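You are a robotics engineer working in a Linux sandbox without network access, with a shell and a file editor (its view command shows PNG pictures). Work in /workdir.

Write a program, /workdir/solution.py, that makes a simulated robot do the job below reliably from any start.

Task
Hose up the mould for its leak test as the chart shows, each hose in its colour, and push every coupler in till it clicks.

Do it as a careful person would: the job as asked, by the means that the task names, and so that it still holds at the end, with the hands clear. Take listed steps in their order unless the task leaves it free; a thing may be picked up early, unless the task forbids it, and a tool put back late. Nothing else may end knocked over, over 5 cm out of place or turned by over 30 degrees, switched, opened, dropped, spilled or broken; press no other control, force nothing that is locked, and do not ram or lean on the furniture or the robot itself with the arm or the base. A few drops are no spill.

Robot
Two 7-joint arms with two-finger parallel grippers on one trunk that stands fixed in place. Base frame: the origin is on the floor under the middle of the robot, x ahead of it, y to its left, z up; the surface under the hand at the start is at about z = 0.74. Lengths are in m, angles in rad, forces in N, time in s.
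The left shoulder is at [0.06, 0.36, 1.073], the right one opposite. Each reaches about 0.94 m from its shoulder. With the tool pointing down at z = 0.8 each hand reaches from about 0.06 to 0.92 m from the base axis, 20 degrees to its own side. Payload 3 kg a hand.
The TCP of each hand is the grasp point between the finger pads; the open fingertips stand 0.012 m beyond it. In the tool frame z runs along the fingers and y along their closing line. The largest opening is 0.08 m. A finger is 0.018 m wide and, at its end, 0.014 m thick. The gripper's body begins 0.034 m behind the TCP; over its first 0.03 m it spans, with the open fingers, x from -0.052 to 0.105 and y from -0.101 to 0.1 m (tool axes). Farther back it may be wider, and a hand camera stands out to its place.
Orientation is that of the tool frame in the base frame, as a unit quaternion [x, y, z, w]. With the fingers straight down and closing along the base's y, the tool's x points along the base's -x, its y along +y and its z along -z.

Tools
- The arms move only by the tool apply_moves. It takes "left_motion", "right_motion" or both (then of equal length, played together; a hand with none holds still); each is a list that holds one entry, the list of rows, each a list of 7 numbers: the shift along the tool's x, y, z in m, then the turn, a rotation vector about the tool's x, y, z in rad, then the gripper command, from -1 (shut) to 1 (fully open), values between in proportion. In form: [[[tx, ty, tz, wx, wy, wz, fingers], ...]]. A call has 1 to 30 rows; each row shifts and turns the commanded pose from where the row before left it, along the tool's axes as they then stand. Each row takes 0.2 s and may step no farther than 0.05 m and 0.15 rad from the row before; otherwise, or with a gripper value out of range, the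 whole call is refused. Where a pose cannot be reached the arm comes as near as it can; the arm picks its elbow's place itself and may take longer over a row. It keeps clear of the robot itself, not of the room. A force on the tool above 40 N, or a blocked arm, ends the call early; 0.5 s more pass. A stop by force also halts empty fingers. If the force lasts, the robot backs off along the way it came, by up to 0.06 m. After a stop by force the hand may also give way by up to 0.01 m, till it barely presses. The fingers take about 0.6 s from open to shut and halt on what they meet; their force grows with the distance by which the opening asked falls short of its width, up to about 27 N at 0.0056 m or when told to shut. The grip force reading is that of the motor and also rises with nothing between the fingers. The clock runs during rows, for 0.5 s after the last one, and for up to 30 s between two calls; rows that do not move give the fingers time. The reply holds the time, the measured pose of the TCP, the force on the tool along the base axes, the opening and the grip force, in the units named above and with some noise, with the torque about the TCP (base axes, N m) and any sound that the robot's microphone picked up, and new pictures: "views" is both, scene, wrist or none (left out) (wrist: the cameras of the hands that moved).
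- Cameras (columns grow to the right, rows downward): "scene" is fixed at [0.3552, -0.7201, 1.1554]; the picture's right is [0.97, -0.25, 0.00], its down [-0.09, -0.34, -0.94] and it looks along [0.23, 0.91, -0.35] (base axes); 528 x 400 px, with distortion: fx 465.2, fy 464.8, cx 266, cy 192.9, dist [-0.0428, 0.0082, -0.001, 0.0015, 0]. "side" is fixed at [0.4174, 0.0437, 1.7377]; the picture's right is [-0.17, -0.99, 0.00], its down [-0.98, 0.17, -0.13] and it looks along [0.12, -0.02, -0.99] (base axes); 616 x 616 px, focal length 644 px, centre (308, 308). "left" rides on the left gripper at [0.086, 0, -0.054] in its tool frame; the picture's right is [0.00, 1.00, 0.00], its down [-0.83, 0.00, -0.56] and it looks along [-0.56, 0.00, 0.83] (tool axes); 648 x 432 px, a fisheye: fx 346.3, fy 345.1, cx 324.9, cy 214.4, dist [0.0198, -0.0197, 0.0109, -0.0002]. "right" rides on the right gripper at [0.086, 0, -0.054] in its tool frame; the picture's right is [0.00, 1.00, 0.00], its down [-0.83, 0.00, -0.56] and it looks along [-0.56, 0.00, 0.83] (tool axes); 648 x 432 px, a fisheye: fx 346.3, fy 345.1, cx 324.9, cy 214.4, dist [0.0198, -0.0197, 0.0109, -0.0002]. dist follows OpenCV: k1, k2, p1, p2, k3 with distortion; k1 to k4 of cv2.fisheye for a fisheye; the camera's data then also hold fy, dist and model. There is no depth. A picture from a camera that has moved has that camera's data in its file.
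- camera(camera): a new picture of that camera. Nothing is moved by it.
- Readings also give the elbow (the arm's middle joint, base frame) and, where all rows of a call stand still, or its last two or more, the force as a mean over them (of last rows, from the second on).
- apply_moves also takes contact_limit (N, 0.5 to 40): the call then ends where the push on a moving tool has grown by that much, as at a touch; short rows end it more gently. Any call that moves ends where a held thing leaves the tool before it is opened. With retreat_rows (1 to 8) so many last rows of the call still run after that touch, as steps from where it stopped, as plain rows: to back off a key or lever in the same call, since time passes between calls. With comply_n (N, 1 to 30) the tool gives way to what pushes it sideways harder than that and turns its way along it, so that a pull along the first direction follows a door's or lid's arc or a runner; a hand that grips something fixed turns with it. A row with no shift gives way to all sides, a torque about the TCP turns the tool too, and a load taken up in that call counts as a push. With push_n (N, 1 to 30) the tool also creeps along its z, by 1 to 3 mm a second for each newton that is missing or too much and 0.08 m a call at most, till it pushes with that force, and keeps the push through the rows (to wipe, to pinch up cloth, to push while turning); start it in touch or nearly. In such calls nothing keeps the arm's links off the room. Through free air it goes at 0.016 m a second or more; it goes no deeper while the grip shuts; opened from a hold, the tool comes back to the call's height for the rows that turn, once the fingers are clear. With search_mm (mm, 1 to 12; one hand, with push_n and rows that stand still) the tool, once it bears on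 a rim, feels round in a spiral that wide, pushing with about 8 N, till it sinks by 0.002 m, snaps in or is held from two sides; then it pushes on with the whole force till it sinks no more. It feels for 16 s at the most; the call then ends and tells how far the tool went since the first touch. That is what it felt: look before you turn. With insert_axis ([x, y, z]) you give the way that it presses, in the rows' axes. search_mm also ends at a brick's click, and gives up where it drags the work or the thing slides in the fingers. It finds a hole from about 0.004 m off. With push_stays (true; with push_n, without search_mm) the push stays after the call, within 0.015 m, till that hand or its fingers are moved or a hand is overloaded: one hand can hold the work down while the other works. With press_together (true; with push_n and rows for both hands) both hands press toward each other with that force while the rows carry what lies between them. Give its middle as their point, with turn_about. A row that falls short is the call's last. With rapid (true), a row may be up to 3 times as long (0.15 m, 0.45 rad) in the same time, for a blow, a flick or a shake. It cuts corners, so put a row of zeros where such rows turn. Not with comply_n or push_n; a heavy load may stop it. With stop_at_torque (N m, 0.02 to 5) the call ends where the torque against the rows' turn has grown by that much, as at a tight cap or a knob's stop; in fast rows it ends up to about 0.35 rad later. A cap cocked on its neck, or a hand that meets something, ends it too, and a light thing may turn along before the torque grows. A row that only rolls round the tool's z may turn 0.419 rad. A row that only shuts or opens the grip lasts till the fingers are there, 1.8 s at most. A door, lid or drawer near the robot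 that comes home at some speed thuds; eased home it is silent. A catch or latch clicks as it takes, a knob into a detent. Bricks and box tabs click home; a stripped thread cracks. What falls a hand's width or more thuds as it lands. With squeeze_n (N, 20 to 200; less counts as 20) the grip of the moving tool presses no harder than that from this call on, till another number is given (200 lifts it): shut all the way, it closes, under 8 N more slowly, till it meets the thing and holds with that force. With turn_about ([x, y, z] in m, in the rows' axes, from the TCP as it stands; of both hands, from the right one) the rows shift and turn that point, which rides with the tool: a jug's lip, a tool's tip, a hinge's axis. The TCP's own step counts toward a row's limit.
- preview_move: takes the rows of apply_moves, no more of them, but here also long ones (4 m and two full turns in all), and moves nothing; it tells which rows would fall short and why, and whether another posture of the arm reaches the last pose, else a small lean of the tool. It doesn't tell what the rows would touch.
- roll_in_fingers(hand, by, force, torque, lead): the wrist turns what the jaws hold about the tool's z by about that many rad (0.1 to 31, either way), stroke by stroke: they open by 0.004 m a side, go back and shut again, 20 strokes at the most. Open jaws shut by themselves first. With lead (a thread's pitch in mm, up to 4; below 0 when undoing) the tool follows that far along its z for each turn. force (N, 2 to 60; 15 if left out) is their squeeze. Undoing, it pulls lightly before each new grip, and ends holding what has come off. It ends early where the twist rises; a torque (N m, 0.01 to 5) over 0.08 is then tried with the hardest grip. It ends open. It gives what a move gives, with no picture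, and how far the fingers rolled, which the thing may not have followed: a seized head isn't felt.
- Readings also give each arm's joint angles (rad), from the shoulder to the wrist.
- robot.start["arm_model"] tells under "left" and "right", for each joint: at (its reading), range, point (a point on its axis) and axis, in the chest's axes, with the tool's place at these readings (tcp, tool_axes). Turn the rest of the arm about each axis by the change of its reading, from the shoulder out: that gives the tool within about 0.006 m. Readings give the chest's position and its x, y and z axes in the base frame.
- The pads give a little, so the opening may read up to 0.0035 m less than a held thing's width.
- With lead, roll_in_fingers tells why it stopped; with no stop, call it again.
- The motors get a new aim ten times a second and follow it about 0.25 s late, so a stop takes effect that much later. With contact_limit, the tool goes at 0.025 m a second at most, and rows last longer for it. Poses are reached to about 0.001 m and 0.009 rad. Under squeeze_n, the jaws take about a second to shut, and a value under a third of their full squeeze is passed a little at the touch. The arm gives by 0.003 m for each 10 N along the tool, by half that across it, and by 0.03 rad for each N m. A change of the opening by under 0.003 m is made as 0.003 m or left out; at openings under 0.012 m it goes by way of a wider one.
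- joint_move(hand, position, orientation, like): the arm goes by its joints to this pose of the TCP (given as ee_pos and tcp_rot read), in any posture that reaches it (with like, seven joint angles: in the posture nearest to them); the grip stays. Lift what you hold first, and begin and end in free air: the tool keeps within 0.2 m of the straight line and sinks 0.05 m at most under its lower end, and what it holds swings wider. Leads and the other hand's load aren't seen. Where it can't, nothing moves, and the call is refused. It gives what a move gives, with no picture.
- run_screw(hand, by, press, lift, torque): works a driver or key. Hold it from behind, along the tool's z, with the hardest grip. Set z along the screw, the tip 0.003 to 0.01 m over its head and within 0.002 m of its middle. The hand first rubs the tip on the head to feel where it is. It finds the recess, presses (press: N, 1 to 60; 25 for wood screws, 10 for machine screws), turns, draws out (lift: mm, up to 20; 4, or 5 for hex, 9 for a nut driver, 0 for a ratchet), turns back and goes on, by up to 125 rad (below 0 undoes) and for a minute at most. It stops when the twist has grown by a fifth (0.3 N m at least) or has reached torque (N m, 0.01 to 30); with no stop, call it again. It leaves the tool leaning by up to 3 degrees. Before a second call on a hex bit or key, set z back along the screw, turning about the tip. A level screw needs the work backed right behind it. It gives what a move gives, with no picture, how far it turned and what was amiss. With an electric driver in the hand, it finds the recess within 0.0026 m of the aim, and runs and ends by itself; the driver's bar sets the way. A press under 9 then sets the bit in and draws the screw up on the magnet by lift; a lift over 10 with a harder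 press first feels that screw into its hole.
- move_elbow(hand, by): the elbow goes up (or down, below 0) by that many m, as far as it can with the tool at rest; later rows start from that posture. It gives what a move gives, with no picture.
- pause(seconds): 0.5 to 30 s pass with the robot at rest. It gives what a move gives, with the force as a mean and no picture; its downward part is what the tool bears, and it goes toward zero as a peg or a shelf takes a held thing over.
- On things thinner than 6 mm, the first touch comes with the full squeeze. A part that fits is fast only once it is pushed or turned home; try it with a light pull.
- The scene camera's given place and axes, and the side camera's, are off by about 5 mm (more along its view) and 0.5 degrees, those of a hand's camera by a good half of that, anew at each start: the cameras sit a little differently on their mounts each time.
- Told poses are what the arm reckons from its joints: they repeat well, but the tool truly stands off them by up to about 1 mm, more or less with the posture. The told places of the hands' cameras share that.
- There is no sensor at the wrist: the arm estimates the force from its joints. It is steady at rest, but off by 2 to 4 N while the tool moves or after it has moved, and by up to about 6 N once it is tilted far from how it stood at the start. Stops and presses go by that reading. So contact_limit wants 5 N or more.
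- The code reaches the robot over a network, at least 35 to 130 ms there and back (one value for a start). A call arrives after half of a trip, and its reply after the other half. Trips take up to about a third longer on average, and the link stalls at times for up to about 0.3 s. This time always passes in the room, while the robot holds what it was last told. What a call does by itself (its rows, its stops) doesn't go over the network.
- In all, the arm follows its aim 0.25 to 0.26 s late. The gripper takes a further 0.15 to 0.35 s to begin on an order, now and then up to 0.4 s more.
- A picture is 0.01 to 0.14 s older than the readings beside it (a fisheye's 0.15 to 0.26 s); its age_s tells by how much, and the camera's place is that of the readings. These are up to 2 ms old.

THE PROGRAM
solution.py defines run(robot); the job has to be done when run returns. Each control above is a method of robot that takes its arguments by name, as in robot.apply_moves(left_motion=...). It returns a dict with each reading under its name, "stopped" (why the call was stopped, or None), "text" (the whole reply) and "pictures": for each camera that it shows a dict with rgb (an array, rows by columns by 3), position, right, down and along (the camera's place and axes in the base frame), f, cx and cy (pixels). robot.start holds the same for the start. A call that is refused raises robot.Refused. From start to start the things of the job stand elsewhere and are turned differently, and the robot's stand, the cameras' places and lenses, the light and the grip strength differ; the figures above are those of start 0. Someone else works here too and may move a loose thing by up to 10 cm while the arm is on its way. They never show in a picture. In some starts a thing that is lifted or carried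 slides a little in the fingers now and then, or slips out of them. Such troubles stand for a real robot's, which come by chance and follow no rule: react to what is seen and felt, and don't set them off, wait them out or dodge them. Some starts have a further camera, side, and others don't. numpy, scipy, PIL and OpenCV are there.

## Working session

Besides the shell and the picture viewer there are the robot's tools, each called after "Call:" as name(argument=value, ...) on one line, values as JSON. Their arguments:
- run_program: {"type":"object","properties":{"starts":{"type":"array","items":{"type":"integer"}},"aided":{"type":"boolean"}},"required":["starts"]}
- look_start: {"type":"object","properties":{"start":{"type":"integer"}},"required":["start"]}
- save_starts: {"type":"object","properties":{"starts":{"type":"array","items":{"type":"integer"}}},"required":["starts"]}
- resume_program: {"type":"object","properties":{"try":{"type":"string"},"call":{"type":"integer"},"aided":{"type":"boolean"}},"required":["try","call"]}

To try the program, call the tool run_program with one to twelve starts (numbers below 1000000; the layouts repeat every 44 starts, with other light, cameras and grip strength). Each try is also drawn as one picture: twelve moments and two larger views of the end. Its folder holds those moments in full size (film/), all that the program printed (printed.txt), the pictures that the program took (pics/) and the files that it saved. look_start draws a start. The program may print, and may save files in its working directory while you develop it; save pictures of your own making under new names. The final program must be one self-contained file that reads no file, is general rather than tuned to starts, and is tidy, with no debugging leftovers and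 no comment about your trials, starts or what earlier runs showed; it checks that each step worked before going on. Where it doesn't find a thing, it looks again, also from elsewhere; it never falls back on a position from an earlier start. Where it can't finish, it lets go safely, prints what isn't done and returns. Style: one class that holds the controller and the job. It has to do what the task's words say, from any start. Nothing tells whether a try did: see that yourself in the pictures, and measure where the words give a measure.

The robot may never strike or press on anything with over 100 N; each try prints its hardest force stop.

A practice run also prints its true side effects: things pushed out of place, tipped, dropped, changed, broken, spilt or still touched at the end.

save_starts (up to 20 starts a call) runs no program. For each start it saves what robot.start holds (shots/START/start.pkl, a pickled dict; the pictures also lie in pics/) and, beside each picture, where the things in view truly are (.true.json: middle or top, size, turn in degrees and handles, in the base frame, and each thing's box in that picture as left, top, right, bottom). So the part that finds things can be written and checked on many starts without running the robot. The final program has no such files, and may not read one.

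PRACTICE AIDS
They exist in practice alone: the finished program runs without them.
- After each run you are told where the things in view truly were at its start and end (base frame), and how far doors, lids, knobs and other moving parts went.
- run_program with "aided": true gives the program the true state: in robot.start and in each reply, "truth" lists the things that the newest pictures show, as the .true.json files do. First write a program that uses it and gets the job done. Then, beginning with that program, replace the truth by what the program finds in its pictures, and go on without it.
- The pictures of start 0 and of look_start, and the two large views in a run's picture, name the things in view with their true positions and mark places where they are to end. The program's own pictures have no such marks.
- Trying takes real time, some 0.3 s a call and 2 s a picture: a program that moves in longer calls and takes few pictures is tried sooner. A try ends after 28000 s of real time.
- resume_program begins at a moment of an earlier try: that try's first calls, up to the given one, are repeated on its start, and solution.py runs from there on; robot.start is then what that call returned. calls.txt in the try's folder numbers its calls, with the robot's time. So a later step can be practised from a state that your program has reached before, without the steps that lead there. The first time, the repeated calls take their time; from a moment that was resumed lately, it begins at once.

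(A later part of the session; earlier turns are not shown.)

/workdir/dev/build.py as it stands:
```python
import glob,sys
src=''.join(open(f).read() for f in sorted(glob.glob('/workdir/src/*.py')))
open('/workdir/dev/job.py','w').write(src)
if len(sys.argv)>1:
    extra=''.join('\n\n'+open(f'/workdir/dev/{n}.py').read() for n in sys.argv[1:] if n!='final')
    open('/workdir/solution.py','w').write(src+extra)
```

```bash
cd /workdir && python3 dev/build.py final && cmp solution.py tmp/final_026.py && echo same && wc -l solution.py src/*.py && ls
```

```text
same
  1060 solution.py
   114 src/00_head.py
    13 src/10_init.py
    92 src/20_move.py
    56 src/30_camera.py
   126 src/40_rig.py
   189 src/50_see.py
    85 src/60_plan.py
   196 src/70_act.py
   189 src/80_job.py
  2120 total
dev
pics
runs
shots
solution.py
src
start0
tmp
```

```bash
cd /workdir && cat src/00_head.py src/10_init.py src/20_move.py src/30_camera.py
```

```text
"""Hose up the mould for its leak test.

All planning is done in the rig frame: its origin lies on the table in the plane of the port faces,
x points into the blocks, y to the left and z up. Lengths are in m, angles in rad, forces in N.
"""
from collections import Counter
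from itertools import product
from types import SimpleNamespace

import cv2
import numpy as np
from scipy.optimize import least_squares
from scipy.spatial import cKDTree
from scipy.spatial.transform import Rotation

# The chart's hoses in the order of work, from right to left. Each is plugged into its first port, and
# its loose end is laid down at `wait`, clear of the hoses before it, to be taken to the second port.
# Till its turn comes a hose belongs in its `lane`, with its first end at `spot`, where no plugged
# hose will cover it. `lift` is the height at which its first end is carried.
CHART = tuple(SimpleNamespace(colour=colour, first=first, second=second, wait=wait, lane=lane, spot=spot, lift=lift)
              for colour, first, second, wait, lane, spot, lift in (
                  ("black", "D", "E", -0.225, (-0.31, -0.105), -0.165, 0.15),
                  ("red", "F", "OUT 2", -0.08, (-0.122, 0.01), -0.095, 0.15),
                  ("blue", "C", "IN 2", 0.03, (-0.022, 0.115), 0.005, 0.15),
                  ("blue", "A", "IN 1", 0.11, (0.04, 0.235), 0.175, 0.15),
                  ("red", "OUT 1", "B", 0.14, (0.222, 0.36), 0.25, 0.33)))

# The rig: place of each port along the faces, and the blocks as (right end, left end, height).
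PORTS = {"A": 0.21, "B": 0.14, "IN 1": 0.07, "OUT 1": 0.03, "IN 2": -0.01, "OUT 2": -0.05,
         "C": -0.115, "D": -0.155, "E": -0.195, "F": -0.235}
PORT_HEIGHT = 0.042
LABEL_HEIGHT = 0.068
BLOCKS = ((0.11, 0.24, 0.09), (-0.07, 0.09, 0.076), (-0.26, -0.09, 0.09))
TABLE_LEVEL = 0.74

# A coupler, along its axis from its middle toward its tip, and the place of that middle once it is home.
REAR, SLEEVE_REAR, COLLAR_FRONT, TIP = -0.028, -0.018, 0.012, 0.028
SLEEVE_RADIUS, FERRULE_RADIUS, NIPPLE_RADIUS = 0.008, 0.005, 0.004
SEATED = -0.013

# A hose, the step by which it is traced, and how far apart its ends come to lie when it is laid down.
COLOURS = ("red", "blue", "black")
HOSE_RADIUS, HOSE_LENGTH, TRACE_STEP, HANGING_GAP = 0.0033, 0.336, 0.007, 0.06

# Distances behind a coupler's middle at which it is taken, the best first, and the most a grasp may cost.
ON_SLEEVE, ON_LEG, ON_HOSE = (0.009, 0.012, 0.006), np.arange(0.032, 0.15, 0.009), np.arange(0.032, 0.24, 0.009)
CLEAR_GRASP = 2.2

# Spots on and around a coupler: place along it, distance from its axis (both in mm), angle from the
# side that faces the camera, and how much the hose's colour and brass there speak for a coupler.
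COUPLER_SPOTS = np.array(
    [(s, r, a, w, 0) for s in (-15, -9, -3, 1) for a in (-90, 90) for r, w in ((6.3, 1), (9.7, -0.7))]
    + [(s, 7.8, a, w, -w) for s, w in ((2.3, 0.7), (5.8, -0.7)) for a in (-50, 0, 50)]
    + [(-16, 8, -50, 1, 0), (-16, 8, 50, 1, 0), (-22, 5, 0, -1, 0), (-25, 5, 0, -1, 0), (-32, 0, 0, 1, 0)]
    + [(s, r, a, 0, w) for s in (7, 10) for a in (-90, 90) for r, w in ((5.5, 1), (9, -0.7))]
    + [(s, r, a, 0, w) for s in (19, 23) for a in (-90, 90) for r, w in ((2.3, 1), (5.8, -0.7))]
    + [(16, 0, 0, 0, 1), (25.5, 0, 0, 0, 1), (30.5, 0, 0, 0, -1)]) * [0.001, 0.001, np.pi / 180, 1, 1]

# The robot: each hand's side, its camera, the left shoulder, a good posture and the tool's working heights.
HANDS = {"left": 1.0, "right": -1.0}
CAMERA_IN_TOOL = np.array([0.086, 0.0, -0.054])
CAMERA_DIP = 0.974
SHOULDER = np.array([0.06, 0.36, 1.073])
ELBOW_UP = [0.0, 0.2, 0.0, 2.0, 0.0, 1.0, 0.0]
GRASP_HEIGHT, CARRY_HEIGHT, HANGING_HEIGHT = 0.0165, 0.075, 0.33

# Pitches and yaws, in turn, by which a coupler that binds in its bore is rocked under the push.
ROCKING = np.radians([(0, 0), (2, 0), (-2, 0), (0, 2), (0, -2), (4, 0), (2, 2), (2, -2), (-2, -2), (-2, 2), (-4, 0)])

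# Points on the outline of a hand and its camera, in tool axes.
HAND_OUTLINE = np.array(
    [(x, y, z) for x, z in ((0.021, -0.037), (0.026, -0.055), (0.029, -0.07), (0.032, -0.085))
     for x in (-x, x) for y in np.linspace(-0.107, 0.107, 15)]
    + [(x, y, z) for x, z in ((-0.0525, -0.0455), (-0.04, -0.0455), (-0.0525, -0.06), (0.04, -0.045),
                              (0.055, -0.047), (0.07, -0.05), (0.088, -0.049), (0.099, -0.056), (0.109, -0.064))
       for y in (-0.016, 0.0, 0.016)])
X, Y, Z = np.eye(3)


def turn(vector):
    """The matrix of a rotation vector."""
    return Rotation.from_rotvec(vector).as_matrix()


def unit(vectors):
    """The vectors scaled to length 1."""
    return vectors / (np.linalg.norm(vectors, axis=-1, keepdims=True) + 1e-12)


def ramp(values, low, high):
    """Goes from 0 at low to 1 at high, and stays there beyond them."""
    return np.clip((values - low) / (high - low), 0.0, 1.0)


def heading(yaw, pitch=0.0):
    """Unit vectors with that yaw that rise by that pitch."""
    yaw, pitch = np.broadcast_arrays(yaw, pitch)
    return np.stack([np.cos(yaw) * np.cos(pitch), np.sin(yaw) * np.cos(pitch), np.sin(pitch)], -1)


def within_blocks(points, margin=0.0):
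    """Whether points lie in, or within a margin of, the row of blocks."""
    return ((points[..., 0] > -margin) & (points[..., 1] > BLOCKS[-1][0] - margin)
            & (points[..., 1] < BLOCKS[0][1] + margin))


def tool_axes(yaw=0.0, tilt=0.0, roll=0.0):
    """Axes of a tool that points down, its camera behind it and its fingertips tilted forward."""
    return turn(yaw * Z) @ turn(roll * X) @ turn(-tilt * Y) @ np.diag([-1.0, 1.0, -1.0])


class HoseJob:
    """Controls both arms and does the job."""

    def __init__(self, robot):
        self.robot = robot
        self.reading = dict(robot.start)
        self.opening = {hand: 0.08 for hand in HANDS}
        self.frame = {hand: (TABLE_LEVEL * Z, np.eye(3)) for hand in HANDS}
        self.mount = {hand: np.zeros(6) for hand in HANDS}
        self.heard = ""
        self.clicked = set()
        self.tries = Counter()
        self.snags = []
        self.undone = list(CHART)
        self.aim = {hand: self.base_pose(hand) for hand in HANDS}

    # ------------------------------------------------------------------ moving

    def base_pose(self, hand):
        """Measured place and axes of the tool in the base frame."""
        return (np.array(self.reading[hand + "_ee_pos"], float),
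                Rotation.from_quat(self.reading[hand + "_tcp_rot"]).as_matrix())

    def pose(self, hand):
        """Measured place and axes of the tool in the rig frame."""
        (origin, axes), (place, tool) = self.frame[hand], self.base_pose(hand)
        return (place - origin) @ axes, axes.T @ tool

    def force(self, hand):
        """The force on the tool along the rig's axes."""
        return np.array(self.reading[hand + "_wrist_force"], float) @ self.frame[hand][1]

    def width(self, hand):
        """The measured opening of the fingers."""
        return self.reading[hand + "_grip_width"]

    def send(self, hand, rows, **options):
        """Plays rows of (shift, turn) with the hand's present opening and keeps track of its aim."""
        fingers = float(np.clip(self.opening[hand] / 0.04 - 1.0, -1.0, 1.0))
        motion = [[[*map(float, row), fingers] for row in rows]]
        reply = self.robot.apply_moves(**{hand + "_motion": motion}, **options)
        self.reading.update(reply)
        self.heard += str(reply.get("heard") or "")
        place, tool = self.aim[hand]
        for row in np.array(rows, float):
            place, tool = place + tool @ row[:3], tool @ turn(row[3:])
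        self.aim[hand] = place, tool
        if reply["stopped"] or "push_n" in options:
            self.aim[hand] = self.base_pose(hand)
        return reply

    def rows_to(self, hand, way, step):
        """Rows that take the hand's aim through the poses of a way given in the rig frame."""
        (origin, axes), (place, tool) = self.frame[hand], self.aim[hand]
        rows = []
        for goal, goal_tool in way:
            shift = origin + axes @ goal - place
            spin = Rotation.from_matrix(tool.T @ axes @ goal_tool).as_rotvec()
            count = int(np.ceil(max(np.linalg.norm(shift) / step,
                                    np.linalg.norm(spin) / min(0.14, 7 * step), 1e-9)))
            for _ in range(count):
                rows.append([*(shift @ tool / count), *(spin / count)])
                tool = tool @ turn(spin / count)
            place = place + shift
        return rows

    def move(self, hand, way, step=0.045, rest=0, **options):
        """Goes through the poses of a way; the reply tells whether something stopped it."""
        rows = self.rows_to(hand, way, step) + [[0.0] * 6] * rest
        views = options.pop("views", "none")
        for first in range(0, len(rows), 30):
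            last = first + 30 >= len(rows)
            reply = self.send(hand, rows[first:first + 30], views=views if last else "none", **options)
            if reply["stopped"]:
                break
        return reply

    def free_move(self, hand, way, **options):
        """A move that begins at rest in free air, and so is reckoned from the measured pose."""
        self.aim[hand] = self.base_pose(hand)
        return self.move(hand, way, **options)

    def set_fingers(self, hand, opening):
        """Opens or shuts the fingers with the arm at rest."""
        self.opening[hand] = opening
        self.send(hand, [[0.0] * 6])

    def hand_for(self, y):
        """The hand on whose side of the robot a place along the rig lies."""
        origin, axes = self.frame["left"]
        return "left" if (origin + y * axes[:, 1])[1] > 0 else "right"

    def park(self, hand):
        """Takes the hand up and out to its own side, and unwinds the arm if its joints have drifted."""
        origin, axes = self.frame[hand]
        place, tool = self.pose(hand)
        spot = (np.array([0.66, HANDS[hand] * 0.42, TABLE_LEVEL + 0.28]) - origin) @ axes
        if np.linalg.norm(place - spot) > 0.03:
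            raised = np.array([place[0], place[1], max(place[2], 0.15)])
            self.free_move(hand, [(raised, tool), (spot, tool_axes())])
        if abs(self.reading[hand + "_joint angles"][2]) > 0.3:
            try:
                self.reading.update(self.robot.joint_move(
                    hand=hand, position=(origin + axes @ spot).tolist(), like=ELBOW_UP,
                    orientation=Rotation.from_matrix(axes @ tool_axes()).as_quat().tolist()))
            except self.robot.Refused:
                print(f"The {hand} arm keeps its posture.")

    # ------------------------------------------------------------------ cameras

    def look(self, hand, eye, target, yaw=0.0, roll=0.0):
        """Takes a picture with the hand's camera at the eye point, dipped toward the target."""
        sight = np.subtract(target, eye)
        dip = np.arctan2(-sight[2], sight @ heading(yaw))
        tool = tool_axes(yaw, CAMERA_DIP - dip, roll)
        reply = self.free_move(hand, [(eye - tool @ CAMERA_IN_TOOL, tool)], rest=2, views="wrist")
        return self.view(hand, reply)

    def view(self, hand, reply):
        """The hand's picture in a reply, with its colour maps."""
        picture = reply["pictures"][hand]
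        told = np.array([picture["right"], picture["down"], picture["along"]], float).T
        smooth = cv2.GaussianBlur(picture["rgb"].astype(np.float32), (0, 0), 0.6)
        logs = np.log(smooth + 8.0)
        warm, cold = logs[..., 0] - logs[..., 1], logs[..., 2] - logs[..., 1]
        view = SimpleNamespace(
            hand=hand, picture=picture, smooth=smooth, opening=self.width(hand),
            warm=warm - np.median(warm), cold=cold - np.median(cold),
            told=(np.array(picture["position"], float), Rotation.from_matrix(told).as_matrix()))
        return self.place_view(view, self.mount[hand], self.frame[hand])

    @staticmethod
    def place_view(view, mount, frame):
        """Sets the camera's pose in the rig frame from its told pose and its error on the mount."""
        (place, axes), (origin, rig) = view.told, frame
        view.eye = (place + axes @ mount[:3] - origin) @ rig
        view.axes = rig.T @ axes @ turn(mount[3:])
        return view

    @staticmethod
    def project(view, points):
        """Columns and rows of points in a fisheye picture, and the pixels that a metre spans there."""
        lens = view.picture
        local = (points - view.eye) @ view.axes
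        across = np.hypot(local[..., 0], local[..., 1]) + 1e-12
        angle = np.minimum(np.arctan2(across, local[..., 2]), 1.4)
        k1, k2, k3, k4 = lens["dist"]
        square = angle * angle
        gain = angle * (1 + square * (k1 + square * (k2 + square * (k3 + square * k4)))) / across
        return (lens["cx"] + lens["f"] * gain * local[..., 0], lens["cy"] + lens["fy"] * gain * local[..., 1],
                lens["f"] / np.hypot(across, local[..., 2]))

    @staticmethod
    def pixels(image, columns, rows, outside=0.0):
        """Values of an image at pixel places of any shape."""
        count, pad = columns.size, -columns.size % 512
        places = [np.pad(v.ravel().astype(np.float32), (0, pad)).reshape(-1, 512) for v in (columns, rows)]
        values = cv2.remap(image, *places, cv2.INTER_LINEAR, borderValue=(outside,) * 4)
        return values.reshape(count + pad, -1)[:count].reshape(columns.shape + image.shape[2:])

    def sample(self, view, image, points):
        """Values of one of a view's images where it shows these points."""
        return self.pixels(image, *self.project(view, points)[:2])
```

```bash
cd /workdir && cat src/40_rig.py src/50_see.py
```

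```text
    # ------------------------------------------------------------------ finding the rig

    def rough_rig(self, views):
        """The rig's frame from the manifold's coloured labels and the brass rings, within a centimetre."""
        cell = 0.002
        ahead, aside = np.meshgrid(np.arange(0.45, 1.0, cell), np.arange(-0.55, 0.55, cell), indexing="ij")
        grid = np.stack([ahead, aside, 0 * ahead], -1)
        around = heading(np.pi / 2, np.arange(8) * np.pi / 4)
        rings = blue = red = 0.0
        for view in views:
            ring, outer = (np.array([self.sample(view, -view.cold, grid + PORT_HEIGHT * Z + radius * way)
                                     for way in around]) for radius in (0.0068, 0.014))
            middle = self.sample(view, -view.cold, grid + PORT_HEIGHT * Z)
            rise = np.sort(ring, 0)[:5].mean(0) - np.maximum(middle, np.sort(outer, 0)[4:].mean(0))
            rings = np.maximum(rings, np.clip(rise / 0.15, 0, 1))
            labels = grid + LABEL_HEIGHT * Z
            blue = np.maximum(blue, np.clip(self.sample(view, view.cold - view.warm, labels) / 0.5, 0, 1))
            red = np.maximum(red, np.clip(self.sample(view, view.warm, labels) / 0.4 - 0.5, 0, 1))
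        rings = cv2.GaussianBlur(cv2.dilate(rings, np.ones((7, 7), np.uint8)), (0, 0), 1.5)
        labels = cv2.blur(blue - red, (13, 13))
        marks = [(rings, 1.0, offset) for offset in PORTS.values()]
        marks += [(labels, 3.0 if name.startswith("IN") else -3.0, offset)
                  for name, offset in PORTS.items() if name.startswith(("IN", "OUT"))]
        best = None
        for yaw in np.radians(np.arange(-30.0, 30.5)):
            score = sum(weight * cv2.warpAffine(
                image, np.float32([[1, 0, -offset * np.cos(yaw) / cell], [0, 1, offset * np.sin(yaw) / cell]]),
                image.shape[::-1]) for image, weight, offset in marks)
            peak = np.unravel_index(score.argmax(), score.shape)
            if best is None or score[peak] > best[0]:
                best = score[peak], grid[peak] + TABLE_LEVEL * Z, turn(yaw * Z)
        return best[1:]

    def spot_port(self, view, name, reach):
        """Pixel of a port's middle if its ring shows within reach of where it should be, else None."""
        cell, half = 0.0004, 28
        middle = np.array([0.0, PORTS[name], PORT_HEIGHT])
        if unit(middle - view.eye)[0] < 0.45:
            return None
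        steps = np.arange(-half - int(reach / cell), half + int(reach / cell) + 1) * cell
        patch = middle + steps[None, :, None] * Y + steps[:, None, None] * Z
        columns, rows, _ = self.project(view, patch)
        if np.isnan(self.pixels(view.cold, columns, rows, np.nan)).any():
            return None
        radius = np.hypot(*np.mgrid[-half:half + 1, -half:half + 1]) * cell
        ring = cv2.GaussianBlur(((radius > 0.005) & (radius < 0.009)).astype(np.float32), (0, 0), 1.5)
        bore = cv2.GaussianBlur((radius > 0.0045).astype(np.float32), (0, 0), 1.5)
        ring_match = cv2.matchTemplate(self.pixels(-view.cold, columns, rows), ring, cv2.TM_CCOEFF_NORMED)
        bore_match = cv2.matchTemplate(self.pixels(view.smooth[..., 0], columns, rows), bore, cv2.TM_CCOEFF_NORMED)
        score = ring_match + bore_match
        row, column = np.unravel_index(score.argmax(), score.shape)
        if min(row, column) == 0 or max(row, column) == len(score) - 1:
            return None
        if ring_match[row, column] < 0.6 or bore_match[row, column] < 0.5:
            return None
        found = patch[row + half, column + half].copy()
        for axis, (low, top, high) in ((1, score[row, column - 1:column + 2]), (2, score[row - 1:row + 2, column])):
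            found[axis] += cell * 0.5 * (low - high) / (low - 2 * top + high)
        return np.array(self.project(view, found)[:2])

    def fit_rig(self, hand, views):
        """Fits the rig's frame and the camera's error on its mount to the ports; tells how many fit."""
        def frame_of(values):
            return values[:3], turn(values[3:6])

        def misses(values):
            found = []
            for view, ports, seen in sightings:
                self.place_view(view, values[6:], frame_of(values))
                found.append(np.stack(self.project(view, ports)[:2], -1) - seen)
            return np.concatenate(found)

        def residuals(values):
            level = [(values[2] - TABLE_LEVEL) / 0.003, values[3] / 0.002, values[4] / 0.0002]
            return np.r_[misses(values).ravel(), level, values[6:9] / 0.006, values[9:] / 0.008]

        origin, axes = self.frame[hand]
        values = np.r_[origin, Rotation.from_matrix(axes).as_rotvec(), self.mount[hand]]
        for reach in (0.016, 0.005):
            sightings = []
            for view in views:
                self.place_view(view, values[6:], frame_of(values))
                seen = {name: self.spot_port(view, name, reach) for name in PORTS}
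                names = [name for name in PORTS if seen[name] is not None]
                if names:
                    sightings.append((view, np.array([[0.0, PORTS[name], PORT_HEIGHT] for name in names]),
                                      np.array([seen[name] for name in names])))
            if not sightings:
                return 0
            values = least_squares(residuals, values, loss="soft_l1", x_scale=0.001).x
        self.frame[hand], self.mount[hand] = frame_of(values), values[6:]
        return int((np.linalg.norm(misses(values), axis=1) < 1.5).sum())

    def find_rig(self):
        """Finds the rig with both hands' cameras and calibrates each of them on its ports."""
        for back, height, aside in ((0.40, 0.26, 0.2), (0.46, 0.32, 0.25), (0.34, 0.24, 0.3)):
            views = []
            for hand, side in HANDS.items():
                self.frame[hand], self.mount[hand] = (TABLE_LEVEL * Z, np.eye(3)), np.zeros(6)
                eye = np.array([back, side * aside, height])
                views.append(self.look(hand, eye, [back + 0.3, eye[1], PORT_HEIGHT]))
            self.frame = dict.fromkeys(HANDS, self.rough_rig(views))
            self.park("right")
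            if all(self.calibrate(hand) for hand in HANDS):
                return True
        return False

    def calibrate(self, hand):
        """Looks at the ports from several sides; true if the fit explains enough of them."""
        origin, axes = self.frame[hand]
        middle = HANDS[hand] * 0.12 - 0.5 * (origin @ axes)[1]
        views, fitting = [], 0
        for back, aside, height, yaw, roll, aim in (
                (0.19, 0.0, 0.22, 0.0, 0.0, 0.04), (0.16, 0.1, 0.19, -0.55, 0.0, 0.04),
                (0.17, 0.0, 0.20, 0.0, -0.4, 0.04), (0.17, 0.0, 0.14, 0.0, 0.0, 0.04),
                (0.17, 0.0, 0.20, 0.0, 0.4, 0.04), (0.16, -0.1, 0.19, 0.55, 0.0, 0.04),
                (0.15, 0.0, 0.19, 0.0, 0.0, -0.02)):
            eye = np.array([-back, middle + aside, height])
            views.append(self.look(hand, eye, [0.0, middle, aim], yaw, roll))
            if len(views) in (2, 7):
                fitting = self.fit_rig(hand, views)
                if fitting < 2 * len(views):
                    break
        self.park(hand)
        return fitting >= 14

    # ------------------------------------------------------------------ seeing hoses and couplers

    @staticmethod
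    def add_shares(view):
        """Adds each pixel's share of each colour, its depth inside that colour and whether it is seen."""
        bright = cv2.morphologyEx(view.smooth.max(-1), cv2.MORPH_OPEN, np.ones((5, 5), np.uint8))
        around = cv2.blur(cv2.medianBlur(np.uint8(view.smooth.mean(-1)), 91), (15, 15)) + 1.0
        red = ramp(view.warm + 0.4 * view.cold, 0.2, 0.65)
        blue = ramp(view.cold - view.warm, 0.25, 0.7)
        brass = ramp(-view.cold - 0.35 * np.maximum(view.warm, 0), 0.12, 0.4)
        black = ramp(bright / around - view.cold, 0.62, 0.34) * np.clip(1 - 2 * (red + blue + brass), 0, 1)
        rows, columns = np.indices(bright.shape)
        seen = (rows < 304) | (np.abs(columns - view.picture["cx"]) < 1600 * view.opening - 25)
        seen &= rows < 400
        view.seen = np.float32(seen * ramp(np.abs(columns - view.picture["cx"]), 350, 150))
        shares = np.float32(np.dstack([red, blue, black, brass]))
        view.shares = shares * view.seen[..., None]
        view.depths = np.dstack([cv2.distanceTransform(inside, cv2.DIST_L2, 5)
                                 - cv2.distanceTransform(1 - inside, cv2.DIST_L2, 5) - inside + 0.5
                                 for inside in np.uint8(shares.transpose(2, 0, 1) > 0.5)]).astype(np.float32)
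        return view

    @staticmethod
    def nearest(views, y):
        """The views taken nearest to a place along the rig."""
        return sorted(views, key=lambda view: abs(view.eye[1] - y))[:5]

    def likeness(self, views, poses, colour):
        """How well couplers of a colour at poses of (x, y, z, yaw, pitch) fit the pictures, up to 1."""
        along, out, angle, coloured, brassy = COUPLER_SPOTS.T
        middles, axes = poses[:, None, :3], heading(poses[:, None, 3], poses[:, None, 4])
        channel, wanted = COLOURS.index(colour), np.maximum(coloured, 0) + np.maximum(brassy, 0)
        total, count = 0.0, 0.3 * wanted.sum()
        for view in views:
            side = unit(np.cross(axes, view.eye - middles))
            spots = (middles + along[:, None] * axes + (out * np.sin(angle))[:, None] * side
                     + (out * np.cos(angle))[:, None] * np.cross(side, axes))
            columns, rows, _ = self.project(view, spots)
            outside = ~within_blocks(spots)
            shares = self.pixels(view.shares, columns, rows) * outside[..., None]
            covered = np.delete(shares[..., :3], channel, -1).max(-1)
            total = total + shares[..., channel] @ coloured + shares[..., 3] @ brassy + 0.3 * covered @ wanted
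            count = count + (self.pixels(view.seen, columns, rows) * outside) @ wanted
        return total / count

    def fit_coupler(self, views, pose, colour, spread=(0.003, 0.003, 0.003, 0.12, 0.12)):
        """The coupler that fits the pictures best near a pose."""
        random, spread, views = np.random.default_rng(0), np.array(spread), self.nearest(views, pose[1])
        for _ in range(9):
            tried = pose + random.normal(size=(120, 5)) * spread
            lowest = SLEEVE_RADIUS + 0.005 * np.abs(tried[:, 4])
            tried[:, 2] = np.maximum(tried[:, 2], lowest)
            score = self.likeness(views, tried, colour)
            score -= 0.1 * np.abs(tried[:, 4]) + 6 * np.minimum(tried[:, 2] - lowest, 0.003)
            best = tried[np.argsort(-score)[:14]]
            pose, spread = best.mean(0), 0.35 * spread + 0.75 * best.std(0)
        score = self.likeness(views, pose[None], colour)[0]
        if pose[2] < SLEEVE_RADIUS + 0.003:
            # Flat on the table a coupler can only dip, and light from above makes its tip seem higher.
            pose[4] = min(1.3 * (pose[4] - 0.01), 0.0)
        return SimpleNamespace(colour=colour, pose=pose, middle=pose[:3], yaw=pose[3], axis=heading(*pose[3:]),
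                               score=score, port=None, mate=None)

    def loose_couplers(self, views):
        """The couplers that lie on the table or on each other, found by their brass."""
        left = max(view.eye[1] for view in views) + 0.06
        grid = np.mgrid[-0.32:0.07:0.003, -0.35:left:0.003, 0.008:0.033:0.008].reshape(3, -1).T
        grid = grid[~within_blocks(grid, 0.002) & (grid[:, 0] + grid[:, 1] < 0.41)]
        brass, seen = 0.0, 0.5
        for view in views:
            columns, rows, _ = self.project(view, grid)
            brass = brass + self.pixels(view.shares[..., 3].copy(), columns, rows)
            seen = seen + self.pixels(view.seen, columns, rows)
        share = brass / seen - 4 * (grid[:, 2] - SLEEVE_RADIUS)
        seeds = []
        for spot in grid[share > 0.45][np.argsort(-share[share > 0.45])]:
            if all(np.linalg.norm((spot - seed) * [1, 1, 0.6]) > 0.005 for seed in seeds):
                seeds.append(spot)
        yaws = np.linspace(-np.pi, np.pi, 28, endpoint=False)
        poses = np.array([[*(seed - along * heading(yaw)), yaw, 0.0]
                          for seed in seeds[:250] for yaw in yaws for along in (0.008, 0.021)]).reshape(-1, 5)
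        if len(poses) == 0:
            return []
        fits = []
        for colour in COLOURS:
            score = self.likeness(views, poses, colour)
            while score.max() > 0.3:
                pose = poses[score.argmax()]
                fits.append(self.fit_coupler(views, pose, colour))
                for taken in (pose, fits[-1].pose):
                    score[np.linalg.norm(poses[:, :2] - taken[:2], axis=1) < 0.011] = 0.0
        return fits

    def port_coupler(self, views, name):
        """The coupler that best fits what shows in line with a port."""
        poses = np.array([[x, PORTS[name], PORT_HEIGHT, 0.0, 0.0] for x in np.arange(-0.026, -0.008, 0.001)])
        scores = {colour: self.likeness(views, poses, colour) for colour in COLOURS}
        colour = max(COLOURS, key=lambda key: scores[key].max())
        coupler = self.fit_coupler(views, poses[scores[colour].argmax()], colour, (0.001, 0.0, 0.0, 0.0, 0.0))
        coupler.port = name
        return coupler

    def find_couplers(self, views):
        """All couplers that the pictures show."""
        fits = self.loose_couplers(views) + [self.port_coupler(views, name) for name in PORTS]
        couplers = []
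        for fit in sorted(fits, key=lambda fit: -fit.score - 0.2 * bool(fit.port)):
            collar = fit.middle + 0.008 * fit.axis
            if fit.score > (0.3 if fit.port else 0.42) and not within_blocks(fit.middle) and all(
                    np.linalg.norm(((other.middle + along * other.axis) - collar) * [1, 1, 0.5]) > 0.011
                    for other in couplers for along in (-0.006, 0.008)):
                couplers.append(fit)
        return couplers

    def hose_likeness(self, views, points, colour):
        """How well the middle of a hose of a colour at these points fits the pictures, up to 1."""
        channel, total, count = COLOURS.index(colour), 0.0, 0.3
        for view in views:
            columns, rows, scale = self.project(view, points)
            depths, seen = self.pixels(view.depths, columns, rows), self.pixels(view.seen, columns, rows)
            fit = np.clip(depths[:, channel] / (scale * HOSE_RADIUS), -1.5, 0.9)
            total = total + seen * np.where(depths.max(1) > 0, np.maximum(fit, 0.1), fit)
            count = count + seen
        return total / count

    def trace(self, views, coupler, others):
        """Follows the hose from a coupler; gives its likeliest course and the best one to each other.

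        The course is None where no hose leaves the coupler.
        """
        step = TRACE_STEP
        bends = np.array([(yaw, pitch) for yaw in (0, -0.1, 0.1, -0.24, 0.24, -0.45, 0.45)
                          for pitch in (0, -0.14, 0.14)])
        courses = (coupler.middle + REAR * coupler.axis)[None, None]
        ways, scores = np.array([[coupler.yaw + np.pi, -coupler.pose[4]]]), np.zeros(1)
        arrivals, likeliest = {}, None
        for count in range(1, int(1.1 * HOSE_LENGTH / step)):
            parents = np.repeat(np.arange(len(ways)), len(bends))
            bend = np.tile(bends, (len(ways), 1))
            ways = ways[parents] + bend
            points = courses[parents, -1] + step * heading(*ways.T)
            ways[points[:, 2] < HOSE_RADIUS, 1] = 0.0
            points[:, 2] = np.maximum(points[:, 2], HOSE_RADIUS)
            scores = (scores[parents] + self.hose_likeness(views, points, coupler.colour)
                      - bend ** 2 @ [2.0, 4.0] - 0.4 * ways[:, 1] ** 2 - 1.5 * points[:, 2])
            order = np.argsort(-scores)
            cells = np.floor(np.c_[points / [0.003, 0.003, 0.004], ways / [0.25, 0.3]]) @ 101.0 ** np.arange(5)
            kept = order[np.sort(np.unique(cells[order], return_index=True)[1])[:260]]
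            courses = np.concatenate([courses[parents[kept]], points[kept, None]], 1)
            ways, scores = ways[kept], scores[kept]
            if count == 12 and scores[0] < -0.4 * count and not coupler.port:
                return None, {}
            if count * step <= HOSE_LENGTH:
                likeliest = courses[0]
            for index, other in enumerate(others):
                miss = np.linalg.norm(courses[:, -1] - other.middle - REAR * other.axis, axis=1)
                merit = (scores / count - 12 * miss - 4 * abs(count * step - HOSE_LENGTH)
                         - 0.5 * (1 - heading(*ways.T) @ other.axis))
                if merit.max() > arrivals.get(index, (0.0,))[0]:
                    arrivals[index] = merit.max(), courses[merit.argmax()]
        return likeliest, arrivals

    def read_scene(self, views):
        """The couplers in the pictures, each with the course of its hose and, if found, its mate."""
        views = [self.add_shares(view) for view in views]
        couplers, links = self.find_couplers(views), []
        for coupler in couplers:
            others = [other for other in couplers if other is not coupler and other.colour == coupler.colour]
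            coupler.course, arrivals = self.trace(self.nearest(views, coupler.middle[1]), coupler, others)
            links += [(merit, coupler, others[index], course) for index, (merit, course) in arrivals.items()]
        for _, coupler, other, course in sorted(links, key=lambda link: -link[0]):
            if coupler.mate is None and other.mate is None and other.course is not None:
                coupler.mate, coupler.course = other, course
                other.mate, other.course = coupler, course[::-1]
        return [coupler for coupler in couplers if coupler.course is not None]

    def survey(self, askew=0):
        """Looks over the whole table with both hands; each value of askew gives other viewpoints."""
        first = -0.26 + 0.04 * np.sin(2.0 * askew)
        views, places = [], [(first + 0.08 * index, (index + askew) % 2) for index in range(8 if askew < 2 else 9)]
        for hand, side in HANDS.items():
            self.opening[hand] = 0.08
            for y, far in places[::-int(side)]:
                if self.hand_for(y) == hand:
                    eye, dip = ((-0.25, y, 0.29), 1.19) if far else ((-0.16, y, 0.22), 1.17)
                    views.append(self.look(hand, np.array(eye), eye + heading(0.0, -dip)))
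            self.park(hand)
        return self.read_scene(views)
```

```bash
cd /workdir && cat src/60_plan.py src/70_act.py
```

```text
    # ------------------------------------------------------------------ choosing a grasp

    @staticmethod
    def beads(coupler, share=0.5):
        """A coupler and that share of the hose as balls: place, radius, stiffness, distance from its middle."""
        along = np.arange(TIP - 0.002, REAR, -0.004)
        radii = np.select([along > COLLAR_FRONT, along > SLEEVE_REAR], [NIPPLE_RADIUS, SLEEVE_RADIUS], FERRULE_RADIUS)
        course = coupler.course[:int(share * len(coupler.course)) + 1] if coupler.mate else coupler.course
        steps = np.arange(0, len(course) - 0.9, 0.5)
        hose = np.array([np.interp(steps, np.arange(len(course)), values) for values in course.T]).T
        places = np.r_[coupler.middle + along[:, None] * coupler.axis, hose]
        behind = np.r_[-along, -REAR + TRACE_STEP * steps]
        stiffness = 150 * (0.059 / np.maximum(behind + REAR, 0.018)) ** 3 if coupler.port else 0 * behind
        return np.c_[places, np.r_[radii, HOSE_RADIUS + 0 * steps], np.maximum(stiffness, 60), behind]

    def strain(self, hand, place, tool):
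        """Grows from 0 to 1 as a pose of the tool nears the end of the arm's reach."""
        origin, axes = self.frame[hand]
        flange = origin + axes @ (place - 0.207 * tool[:, 2])
        return ramp(np.linalg.norm(flange - SHOULDER * [1, HANDS[hand], 1]), 0.775, 0.805)

    def plan_grasp(self, hand, coupler, scene, behind=ON_SLEEVE, port=None, either_way=False):
        """The grasp at one of these distances behind a coupler's middle that has the least in its way."""
        own = self.beads(coupler, 0.75)
        others = [self.beads(other, 0.25 if other is coupler.mate else 0.5) for other in scene if other is not coupler]
        balls = np.concatenate([own] + others + self.snags)
        best = SimpleNamespace(cost=np.inf)
        for rank, distance in enumerate(behind):
            if distance > own[-3, 5]:
                break
            front, point, rear = (np.array([np.interp(distance + shift, own[:, 5], values) for values in own[:, :3].T])
                                  for shift in (-0.006, 0.0, 0.006))
            yaw = np.arctan2(*(front - rear)[1::-1])
            if either_way:
                yaw = (yaw + np.pi / 2) % np.pi - np.pi / 2
            held = (np.arange(len(balls)) < len(own)) & (np.abs(balls[:, 5] - distance) < 0.03)
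            near = np.linalg.norm(balls[:, :3] - point, axis=1) < 0.14
            for skew, tilt in product((0, -0.14, 0.14, -0.28, 0.28, -0.42, 0.42), (0.35, 0.24, 0.44)):
                tool = tool_axes(yaw + skew, tilt + np.clip(coupler.pose[4], -0.1, 0.1) * (distance < 0.02))
                place = point + 0.007 * Z
                place[2] = max(place[2], GRASP_HEIGHT - 0.001 * (distance > -REAR))
                cost = 0.9 * abs(skew) + abs(tilt - 0.35) + 0.04 * rank + 4 * self.strain(hand, place, tool)
                cost += 4 * ramp(abs(yaw + skew), 1.7, 2.0)
                if port:
                    cost += 4 * self.strain(hand, np.array([-0.023, PORTS[port], 0.05]), tool_axes(0.0, tilt))
                if cost < best.cost:
                    grasp = self.fit_fingers(place, tool, balls[near], held[near])
                    if cost + grasp.cost < best.cost:
                        best = grasp
                        best.cost += cost
                        best.hand, best.coupler, best.behind = hand, coupler, distance
        return best

    @staticmethod
    def fit_fingers(place, tool, balls, held):
        """The best opening, sideways offset and slant of the way in for a tool that grasps at a place."""
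        outline = place + HAND_OUTLINE @ tool.T
        for right, left, height in BLOCKS:
            if np.any((outline[:, 0] > -0.002) & (outline[:, 2] < height + 0.002)
                      & (outline[:, 1] > right - 0.012) & (outline[:, 1] < left + 0.012)):
                return SimpleNamespace(cost=np.inf)
        gaps = cKDTree(outline).query(balls[:, :3])[0] - balls[:, 3]
        brushing = 100 * np.maximum(0.004 - gaps, 0).max()
        local = (balls[:, :3] - place) @ tool
        close = (np.abs(local[:, 0]) < 0.014 + balls[:, 3]) & (local[:, 2] < 0.012 + balls[:, 3])
        (x, y, z), radii, stiffness, held = local[close].T, balls[close, 3], balls[close, 4], held[close]
        options = np.array(list(product((0.03, 0.025, 0.021, 0.038), (0, -0.003, 0.003, -0.006, 0.006),
                                        (0, -0.012, 0.012))))
        opening, offset, slant = options.T[..., None]
        beside = np.abs(x) - 0.009
        passing = np.abs(y - offset - slant * ramp(0.012 - z, 0.014, 0.028))
        across = np.abs(passing - opening / 2 - 0.007) - 0.007
        gaps = (np.hypot(np.maximum(across, 0), np.maximum(beside, 0)) + np.minimum(np.maximum(across, beside), 0)
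                - radii)
        landing = 400 * np.maximum(np.where(held, 0.004, 0.003) - gaps, 0) * np.where(held, 0.6, 1)
        level = ramp(beside - radii, 0.002, -0.001) * ~held
        pinching = 4.0 * level * (passing < opening / 2 + 0.007)
        outer = opening / 2 + 0.014 + 0.012 * ramp(z, 0.003, -0.035)
        pushing = level * stiffness * np.maximum(outer + radii - np.abs(y - offset), 0) / 7
        costs = (np.maximum(landing, pinching).max(1, initial=0) + pushing.max(1, initial=0)
                 + np.abs(options - [0.03, 0, 0]) @ [8, 40, 20])
        opening, offset, slant = options[costs.argmin()]
        return SimpleNamespace(cost=costs.min() + brushing, place=place + offset * tool[:, 1], tool=tool,
                               opening=opening, slant=slant * tool[:, 1])

    # ------------------------------------------------------------------ handling a hose

    @staticmethod
    def way_out(grasp, length):
        """The poses by which the fingers leave a grasp, ending that far up along the tool."""
        return [(grasp.place + share * grasp.slant - rise * grasp.tool[:, 2], grasp.tool)
                for share, rise in ((0, 0.014), (1, 0.028), (1, length))]

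    def take(self, grasp):
        """Grasps as planned if the coupler still lies there; true if the fingers then hold what they should."""
        hand, coupler, self.heard = grasp.hand, grasp.coupler, ""
        low, middle, over = self.way_out(grasp, 0.075)
        self.opening[hand] = grasp.opening
        reply = self.free_move(hand, [(over[0] + 0.09 * Z, grasp.tool), over], rest=2, views="wrist")
        if reply["stopped"] or not self.still_there(self.view(hand, reply), grasp):
            return False
        last = [(grasp.place + rise * Z, grasp.tool) for rise in (0.003, 0.002, 0.001, 0.0)]
        self.free_move(hand, [middle, low] + last, step=0.01, contact_limit=12)
        if self.pose(hand)[0][2] > grasp.place[2] + 0.0025:
            self.note_snag(grasp)
        else:
            self.set_fingers(hand, 0.0)
            on_sleeve = grasp.behind < -SLEEVE_REAR
            if (0.0132 < self.width(hand) < 0.0165) if on_sleeve else (0.003 < self.width(hand) < 0.011):
                grasp.tip = (coupler.middle + TIP * coupler.axis - self.pose(hand)[0]) @ grasp.tool
                return True
            self.note_snag(grasp)
            self.set_fingers(hand, grasp.opening)
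        self.free_move(hand, [middle, over], step=0.02)
        return False

    def still_there(self, view, grasp):
        """Whether a close picture shows the coupler or hose where the survey had it."""
        views, coupler = [self.add_shares(view)], grasp.coupler
        if grasp.behind > -SLEEVE_REAR:
            beads = self.beads(coupler, 0.75)
            points = beads[np.abs(beads[:, 5] - grasp.behind) < 0.02, :3]
            return self.hose_likeness(views, points, coupler.colour).mean() > 0.0
        found = self.fit_coupler(views, coupler.pose, coupler.colour, (0.003, 0.002, 0.0, 0.05, 0.0))
        shift = (found.middle - coupler.middle) @ turn(coupler.yaw * Z)
        return found.score > 0.3 and abs(shift[0]) < 0.007 and abs(shift[1]) < 0.003

    def note_snag(self, grasp):
        """Marks where the fingertips came down in vain, so that the next grasp is another."""
        tips = [grasp.place + 0.01 * grasp.tool[:, 2] + side * (grasp.opening / 2 + 0.012) * grasp.tool[:, 1]
                for side in (-1, 1)]
        self.snags.append(np.array([[*tip, 0.0, 0.0, 1.0] for tip in tips]))

    def holds(self, hand):
        """Whether the shut fingers have something between them."""
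        return self.width(hand) > 0.003

    def let_go(self, hand, opening=0.026):
        """Opens the fingers and draws them straight out."""
        self.aim[hand] = self.base_pose(hand)
        self.set_fingers(hand, opening)
        place, tool = self.pose(hand)
        self.free_move(hand, [(place - 0.07 * tool[:, 2], tool)], step=0.02)

    @staticmethod
    def level(grasp):
        """The tool's axes that point the held coupler at the faces, and the way from the tool to its tip."""
        pitch = grasp.coupler.pose[4] if grasp.behind < -SLEEVE_REAR else 0.0
        tilt = np.arccos(-grasp.tool[2, 2])
        tool = tool_axes(0.0, tilt - pitch)
        rise = (grasp.tool @ grasp.tip)[2] - (grasp.behind + TIP) * np.sin(pitch)
        return tool, np.array([grasp.behind + TIP + rise * np.sin(pitch), 0.0, rise])

    def swing(self, grasp, y, height):
        """Lifts the held end till the other one hangs below it, and lays that one down again beside y."""
        tool, place = self.level(grasp)[0], self.pose(grasp.hand)[0]
        short = grasp.behind - ON_SLEEVE[0]
        ahead = -0.085 + 0.065 * ramp(height, 0.15, 0.3) - 0.5 * short
        back, height = min(place[0] - 0.02, -0.07 - short), height - 0.6 * short
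        way = self.way_out(grasp, 0.04) if np.linalg.norm(place - grasp.place) < 0.01 else []
        way += [(np.array([back, place[1], height]), grasp.tool), (np.array([ahead, y, height]), tool),
                (np.array([-0.095 - short, y, 0.13]), tool), (np.array([-0.075 - short, y, CARRY_HEIGHT]), tool)]
        return not self.move(grasp.hand, way, step=0.018)["stopped"] and self.holds(grasp.hand)

    def put_down(self, grasp, x, y, aside=0.0):
        """Sets the held end on the table, its coupler's middle at x and y, from that far aside, and lets go."""
        hand, (tool, _), x = grasp.hand, self.level(grasp), x - grasp.behind
        if self.holds(hand):
            place = self.pose(hand)[0]
            self.free_move(hand, [(np.array([min(place[0], -0.055), place[1], max(place[2], CARRY_HEIGHT)]), tool),
                                  (np.array([x, y + aside, CARRY_HEIGHT]), tool)], step=0.018)
            self.move(hand, [(np.array([x, y, GRASP_HEIGHT + 0.0005]), tool)], step=0.01, contact_limit=10)
        self.let_go(hand)

    def insert(self, grasp, port):
        """Brings the held coupler before a port and pushes it in; true if it clicked."""
        hand, (tool, tip) = grasp.hand, self.level(grasp)
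        front = np.array([-0.008, PORTS[port], PORT_HEIGHT]) - tip
        place = self.pose(hand)[0]
        way = [(np.array([min(place[0], front[0] - 0.007), place[1], CARRY_HEIGHT]), tool),
               (np.array([front[0] - 0.007, front[1], CARRY_HEIGHT]), tool), (front - 0.003 * X, tool)]
        if self.move(hand, way, step=0.014, rest=2)["stopped"]:
            return False
        for rise in (0.0, 0.003, -0.003):
            if not self.holds(hand) or np.linalg.norm(self.pose(hand)[0] - front) > 0.009:
                break
            self.free_move(hand, [(front + rise * Z + ahead * X, tool) for ahead in (0.0, 0.018)],
                           step=0.005, contact_limit=7)
            if self.push_home(grasp, port, front[2]):
                return True
            place, turned = self.pose(hand)
            self.free_move(hand, [(np.array([front[0], *place[1:]]), turned), (front - 0.003 * X, tool)],
                           step=0.008, rest=2)
        return False

    def depth(self, grasp):
        """How far the held coupler's tip is past the faces."""
        return self.pose(grasp.hand)[0][0] + grasp.behind + TIP

    def push_home(self, grasp, port, height):
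        """Feels for the bore if need be, then pushes and rocks the held coupler; true if it clicked.

        With a level coupler the tool would meet the bore at that height; a miss shows the coupler's pitch.
        """
        hand, still, leaning = grasp.hand, [[0.0] * 6], np.zeros(2)
        if self.holds(hand) and self.depth(grasp) < 0.005:
            self.send(hand, still * 5, push_n=23, search_mm=7, insert_axis=self.pose(hand)[1][0].tolist())
        dip = (self.pose(hand)[0][2] - height) / (grasp.behind + TIP)
        for lean in [leaning, *(ROCKING + [np.clip(dip, -0.25, 0.25), 0.0])]:
            if "snap" in self.heard or not self.holds(hand) or not 0.004 < self.depth(grasp) < 0.021:
                break
            (pitch, yaw), leaning = lean - leaning, lean
            place, tool = self.pose(hand)
            spin = np.array([0.0, -pitch, yaw]) @ tool
            pivot = (np.array([0.005, PORTS[port], PORT_HEIGHT]) - place) @ tool
            self.send(hand, [[0.0, 0.0, 0.0, *(spin / 3)]] * 3 + still * 3, push_n=23,
                      insert_axis=tool[0].tolist(), turn_about=pivot.tolist())
        place, tool = self.pose(hand)
        if self.force(hand)[0] < -8:
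            self.move(hand, [(place + 0.00012 * self.force(hand)[0] * X, tool)])
        if "snap" in self.heard:
            self.clicked.add(port)
        return "snap" in self.heard

    def plug(self, grasp, port, hose, first):
        """Takes a coupler to a port of its hose; with the first end, the other is laid down to wait."""
        hand, coupler = grasp.hand, grasp.coupler
        if not self.take(grasp):
            return
        if first:
            ready = self.swing(grasp, hose.wait - np.sign(hose.wait - PORTS[port]) * HANGING_GAP, hose.lift)
        else:
            ready = not self.move(hand, self.way_out(grasp, 0.055), step=0.014)["stopped"]
        if ready and self.insert(grasp, port):
            self.let_go(hand)
        elif first and self.holds(hand):
            self.swing(grasp, hose.spot, HANGING_HEIGHT)
            self.put_down(grasp, -0.09, hose.spot)
        else:
            self.put_down(grasp, min(coupler.middle[0], -0.06), coupler.middle[1])

    def lay_out(self, grasp, y):
        """Takes a hose by one end, lifts it clear of the others and lays it down with that end at y."""
        if self.take(grasp):
            place, tool = self.pose(grasp.hand)
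            if grasp.coupler.port:
                self.move(grasp.hand, [(place - 0.03 * X, tool)], step=0.005)
                self.clicked.discard(grasp.coupler.port)
            # Held by its leg a hose rolls in the fingers, and its other end hangs straight down, not beside it.
            aside = -self.handedness(grasp.coupler) * HANGING_GAP if grasp.behind > -REAR else 0.0
            self.swing(grasp, y + aside, HANGING_HEIGHT)
            self.put_down(grasp, -0.09, y, aside)

    def drag(self, grasp, shift):
        """Draws a hose over the table by that shift."""
        if self.take(grasp):
            lifted = grasp.place + 0.012 * Z
            self.move(grasp.hand, [(lifted, grasp.tool)], step=0.006)
            self.move(grasp.hand, [(lifted + shift, grasp.tool), (lifted + shift - 0.008 * Z, grasp.tool)],
                      step=0.01, contact_limit=9)
            self.let_go(grasp.hand, 0.02)

    def press(self, grasp):
        """Pushes a coupler home that already sits in its port."""
        if self.take(grasp):
            self.push_home(grasp, grasp.coupler.port, grasp.place[2])
            if self.depth(grasp) > SEATED + TIP - 0.002:
                self.clicked.add(grasp.coupler.port)
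            self.let_go(grasp.hand)

    def withdraw(self):
        """Lowers whatever a hand still holds till it rests, lets go of it and parks both hands."""
        for hand in HANDS:
            if self.opening[hand] == 0.0:
                place, tool = self.pose(hand)
                place[0] = min(place[0], -0.06)
                self.free_move(hand, [(place, tool), (np.append(place[:2], GRASP_HEIGHT), tool)],
                               step=0.01, contact_limit=12)
                self.let_go(hand)
            self.park(hand)
```

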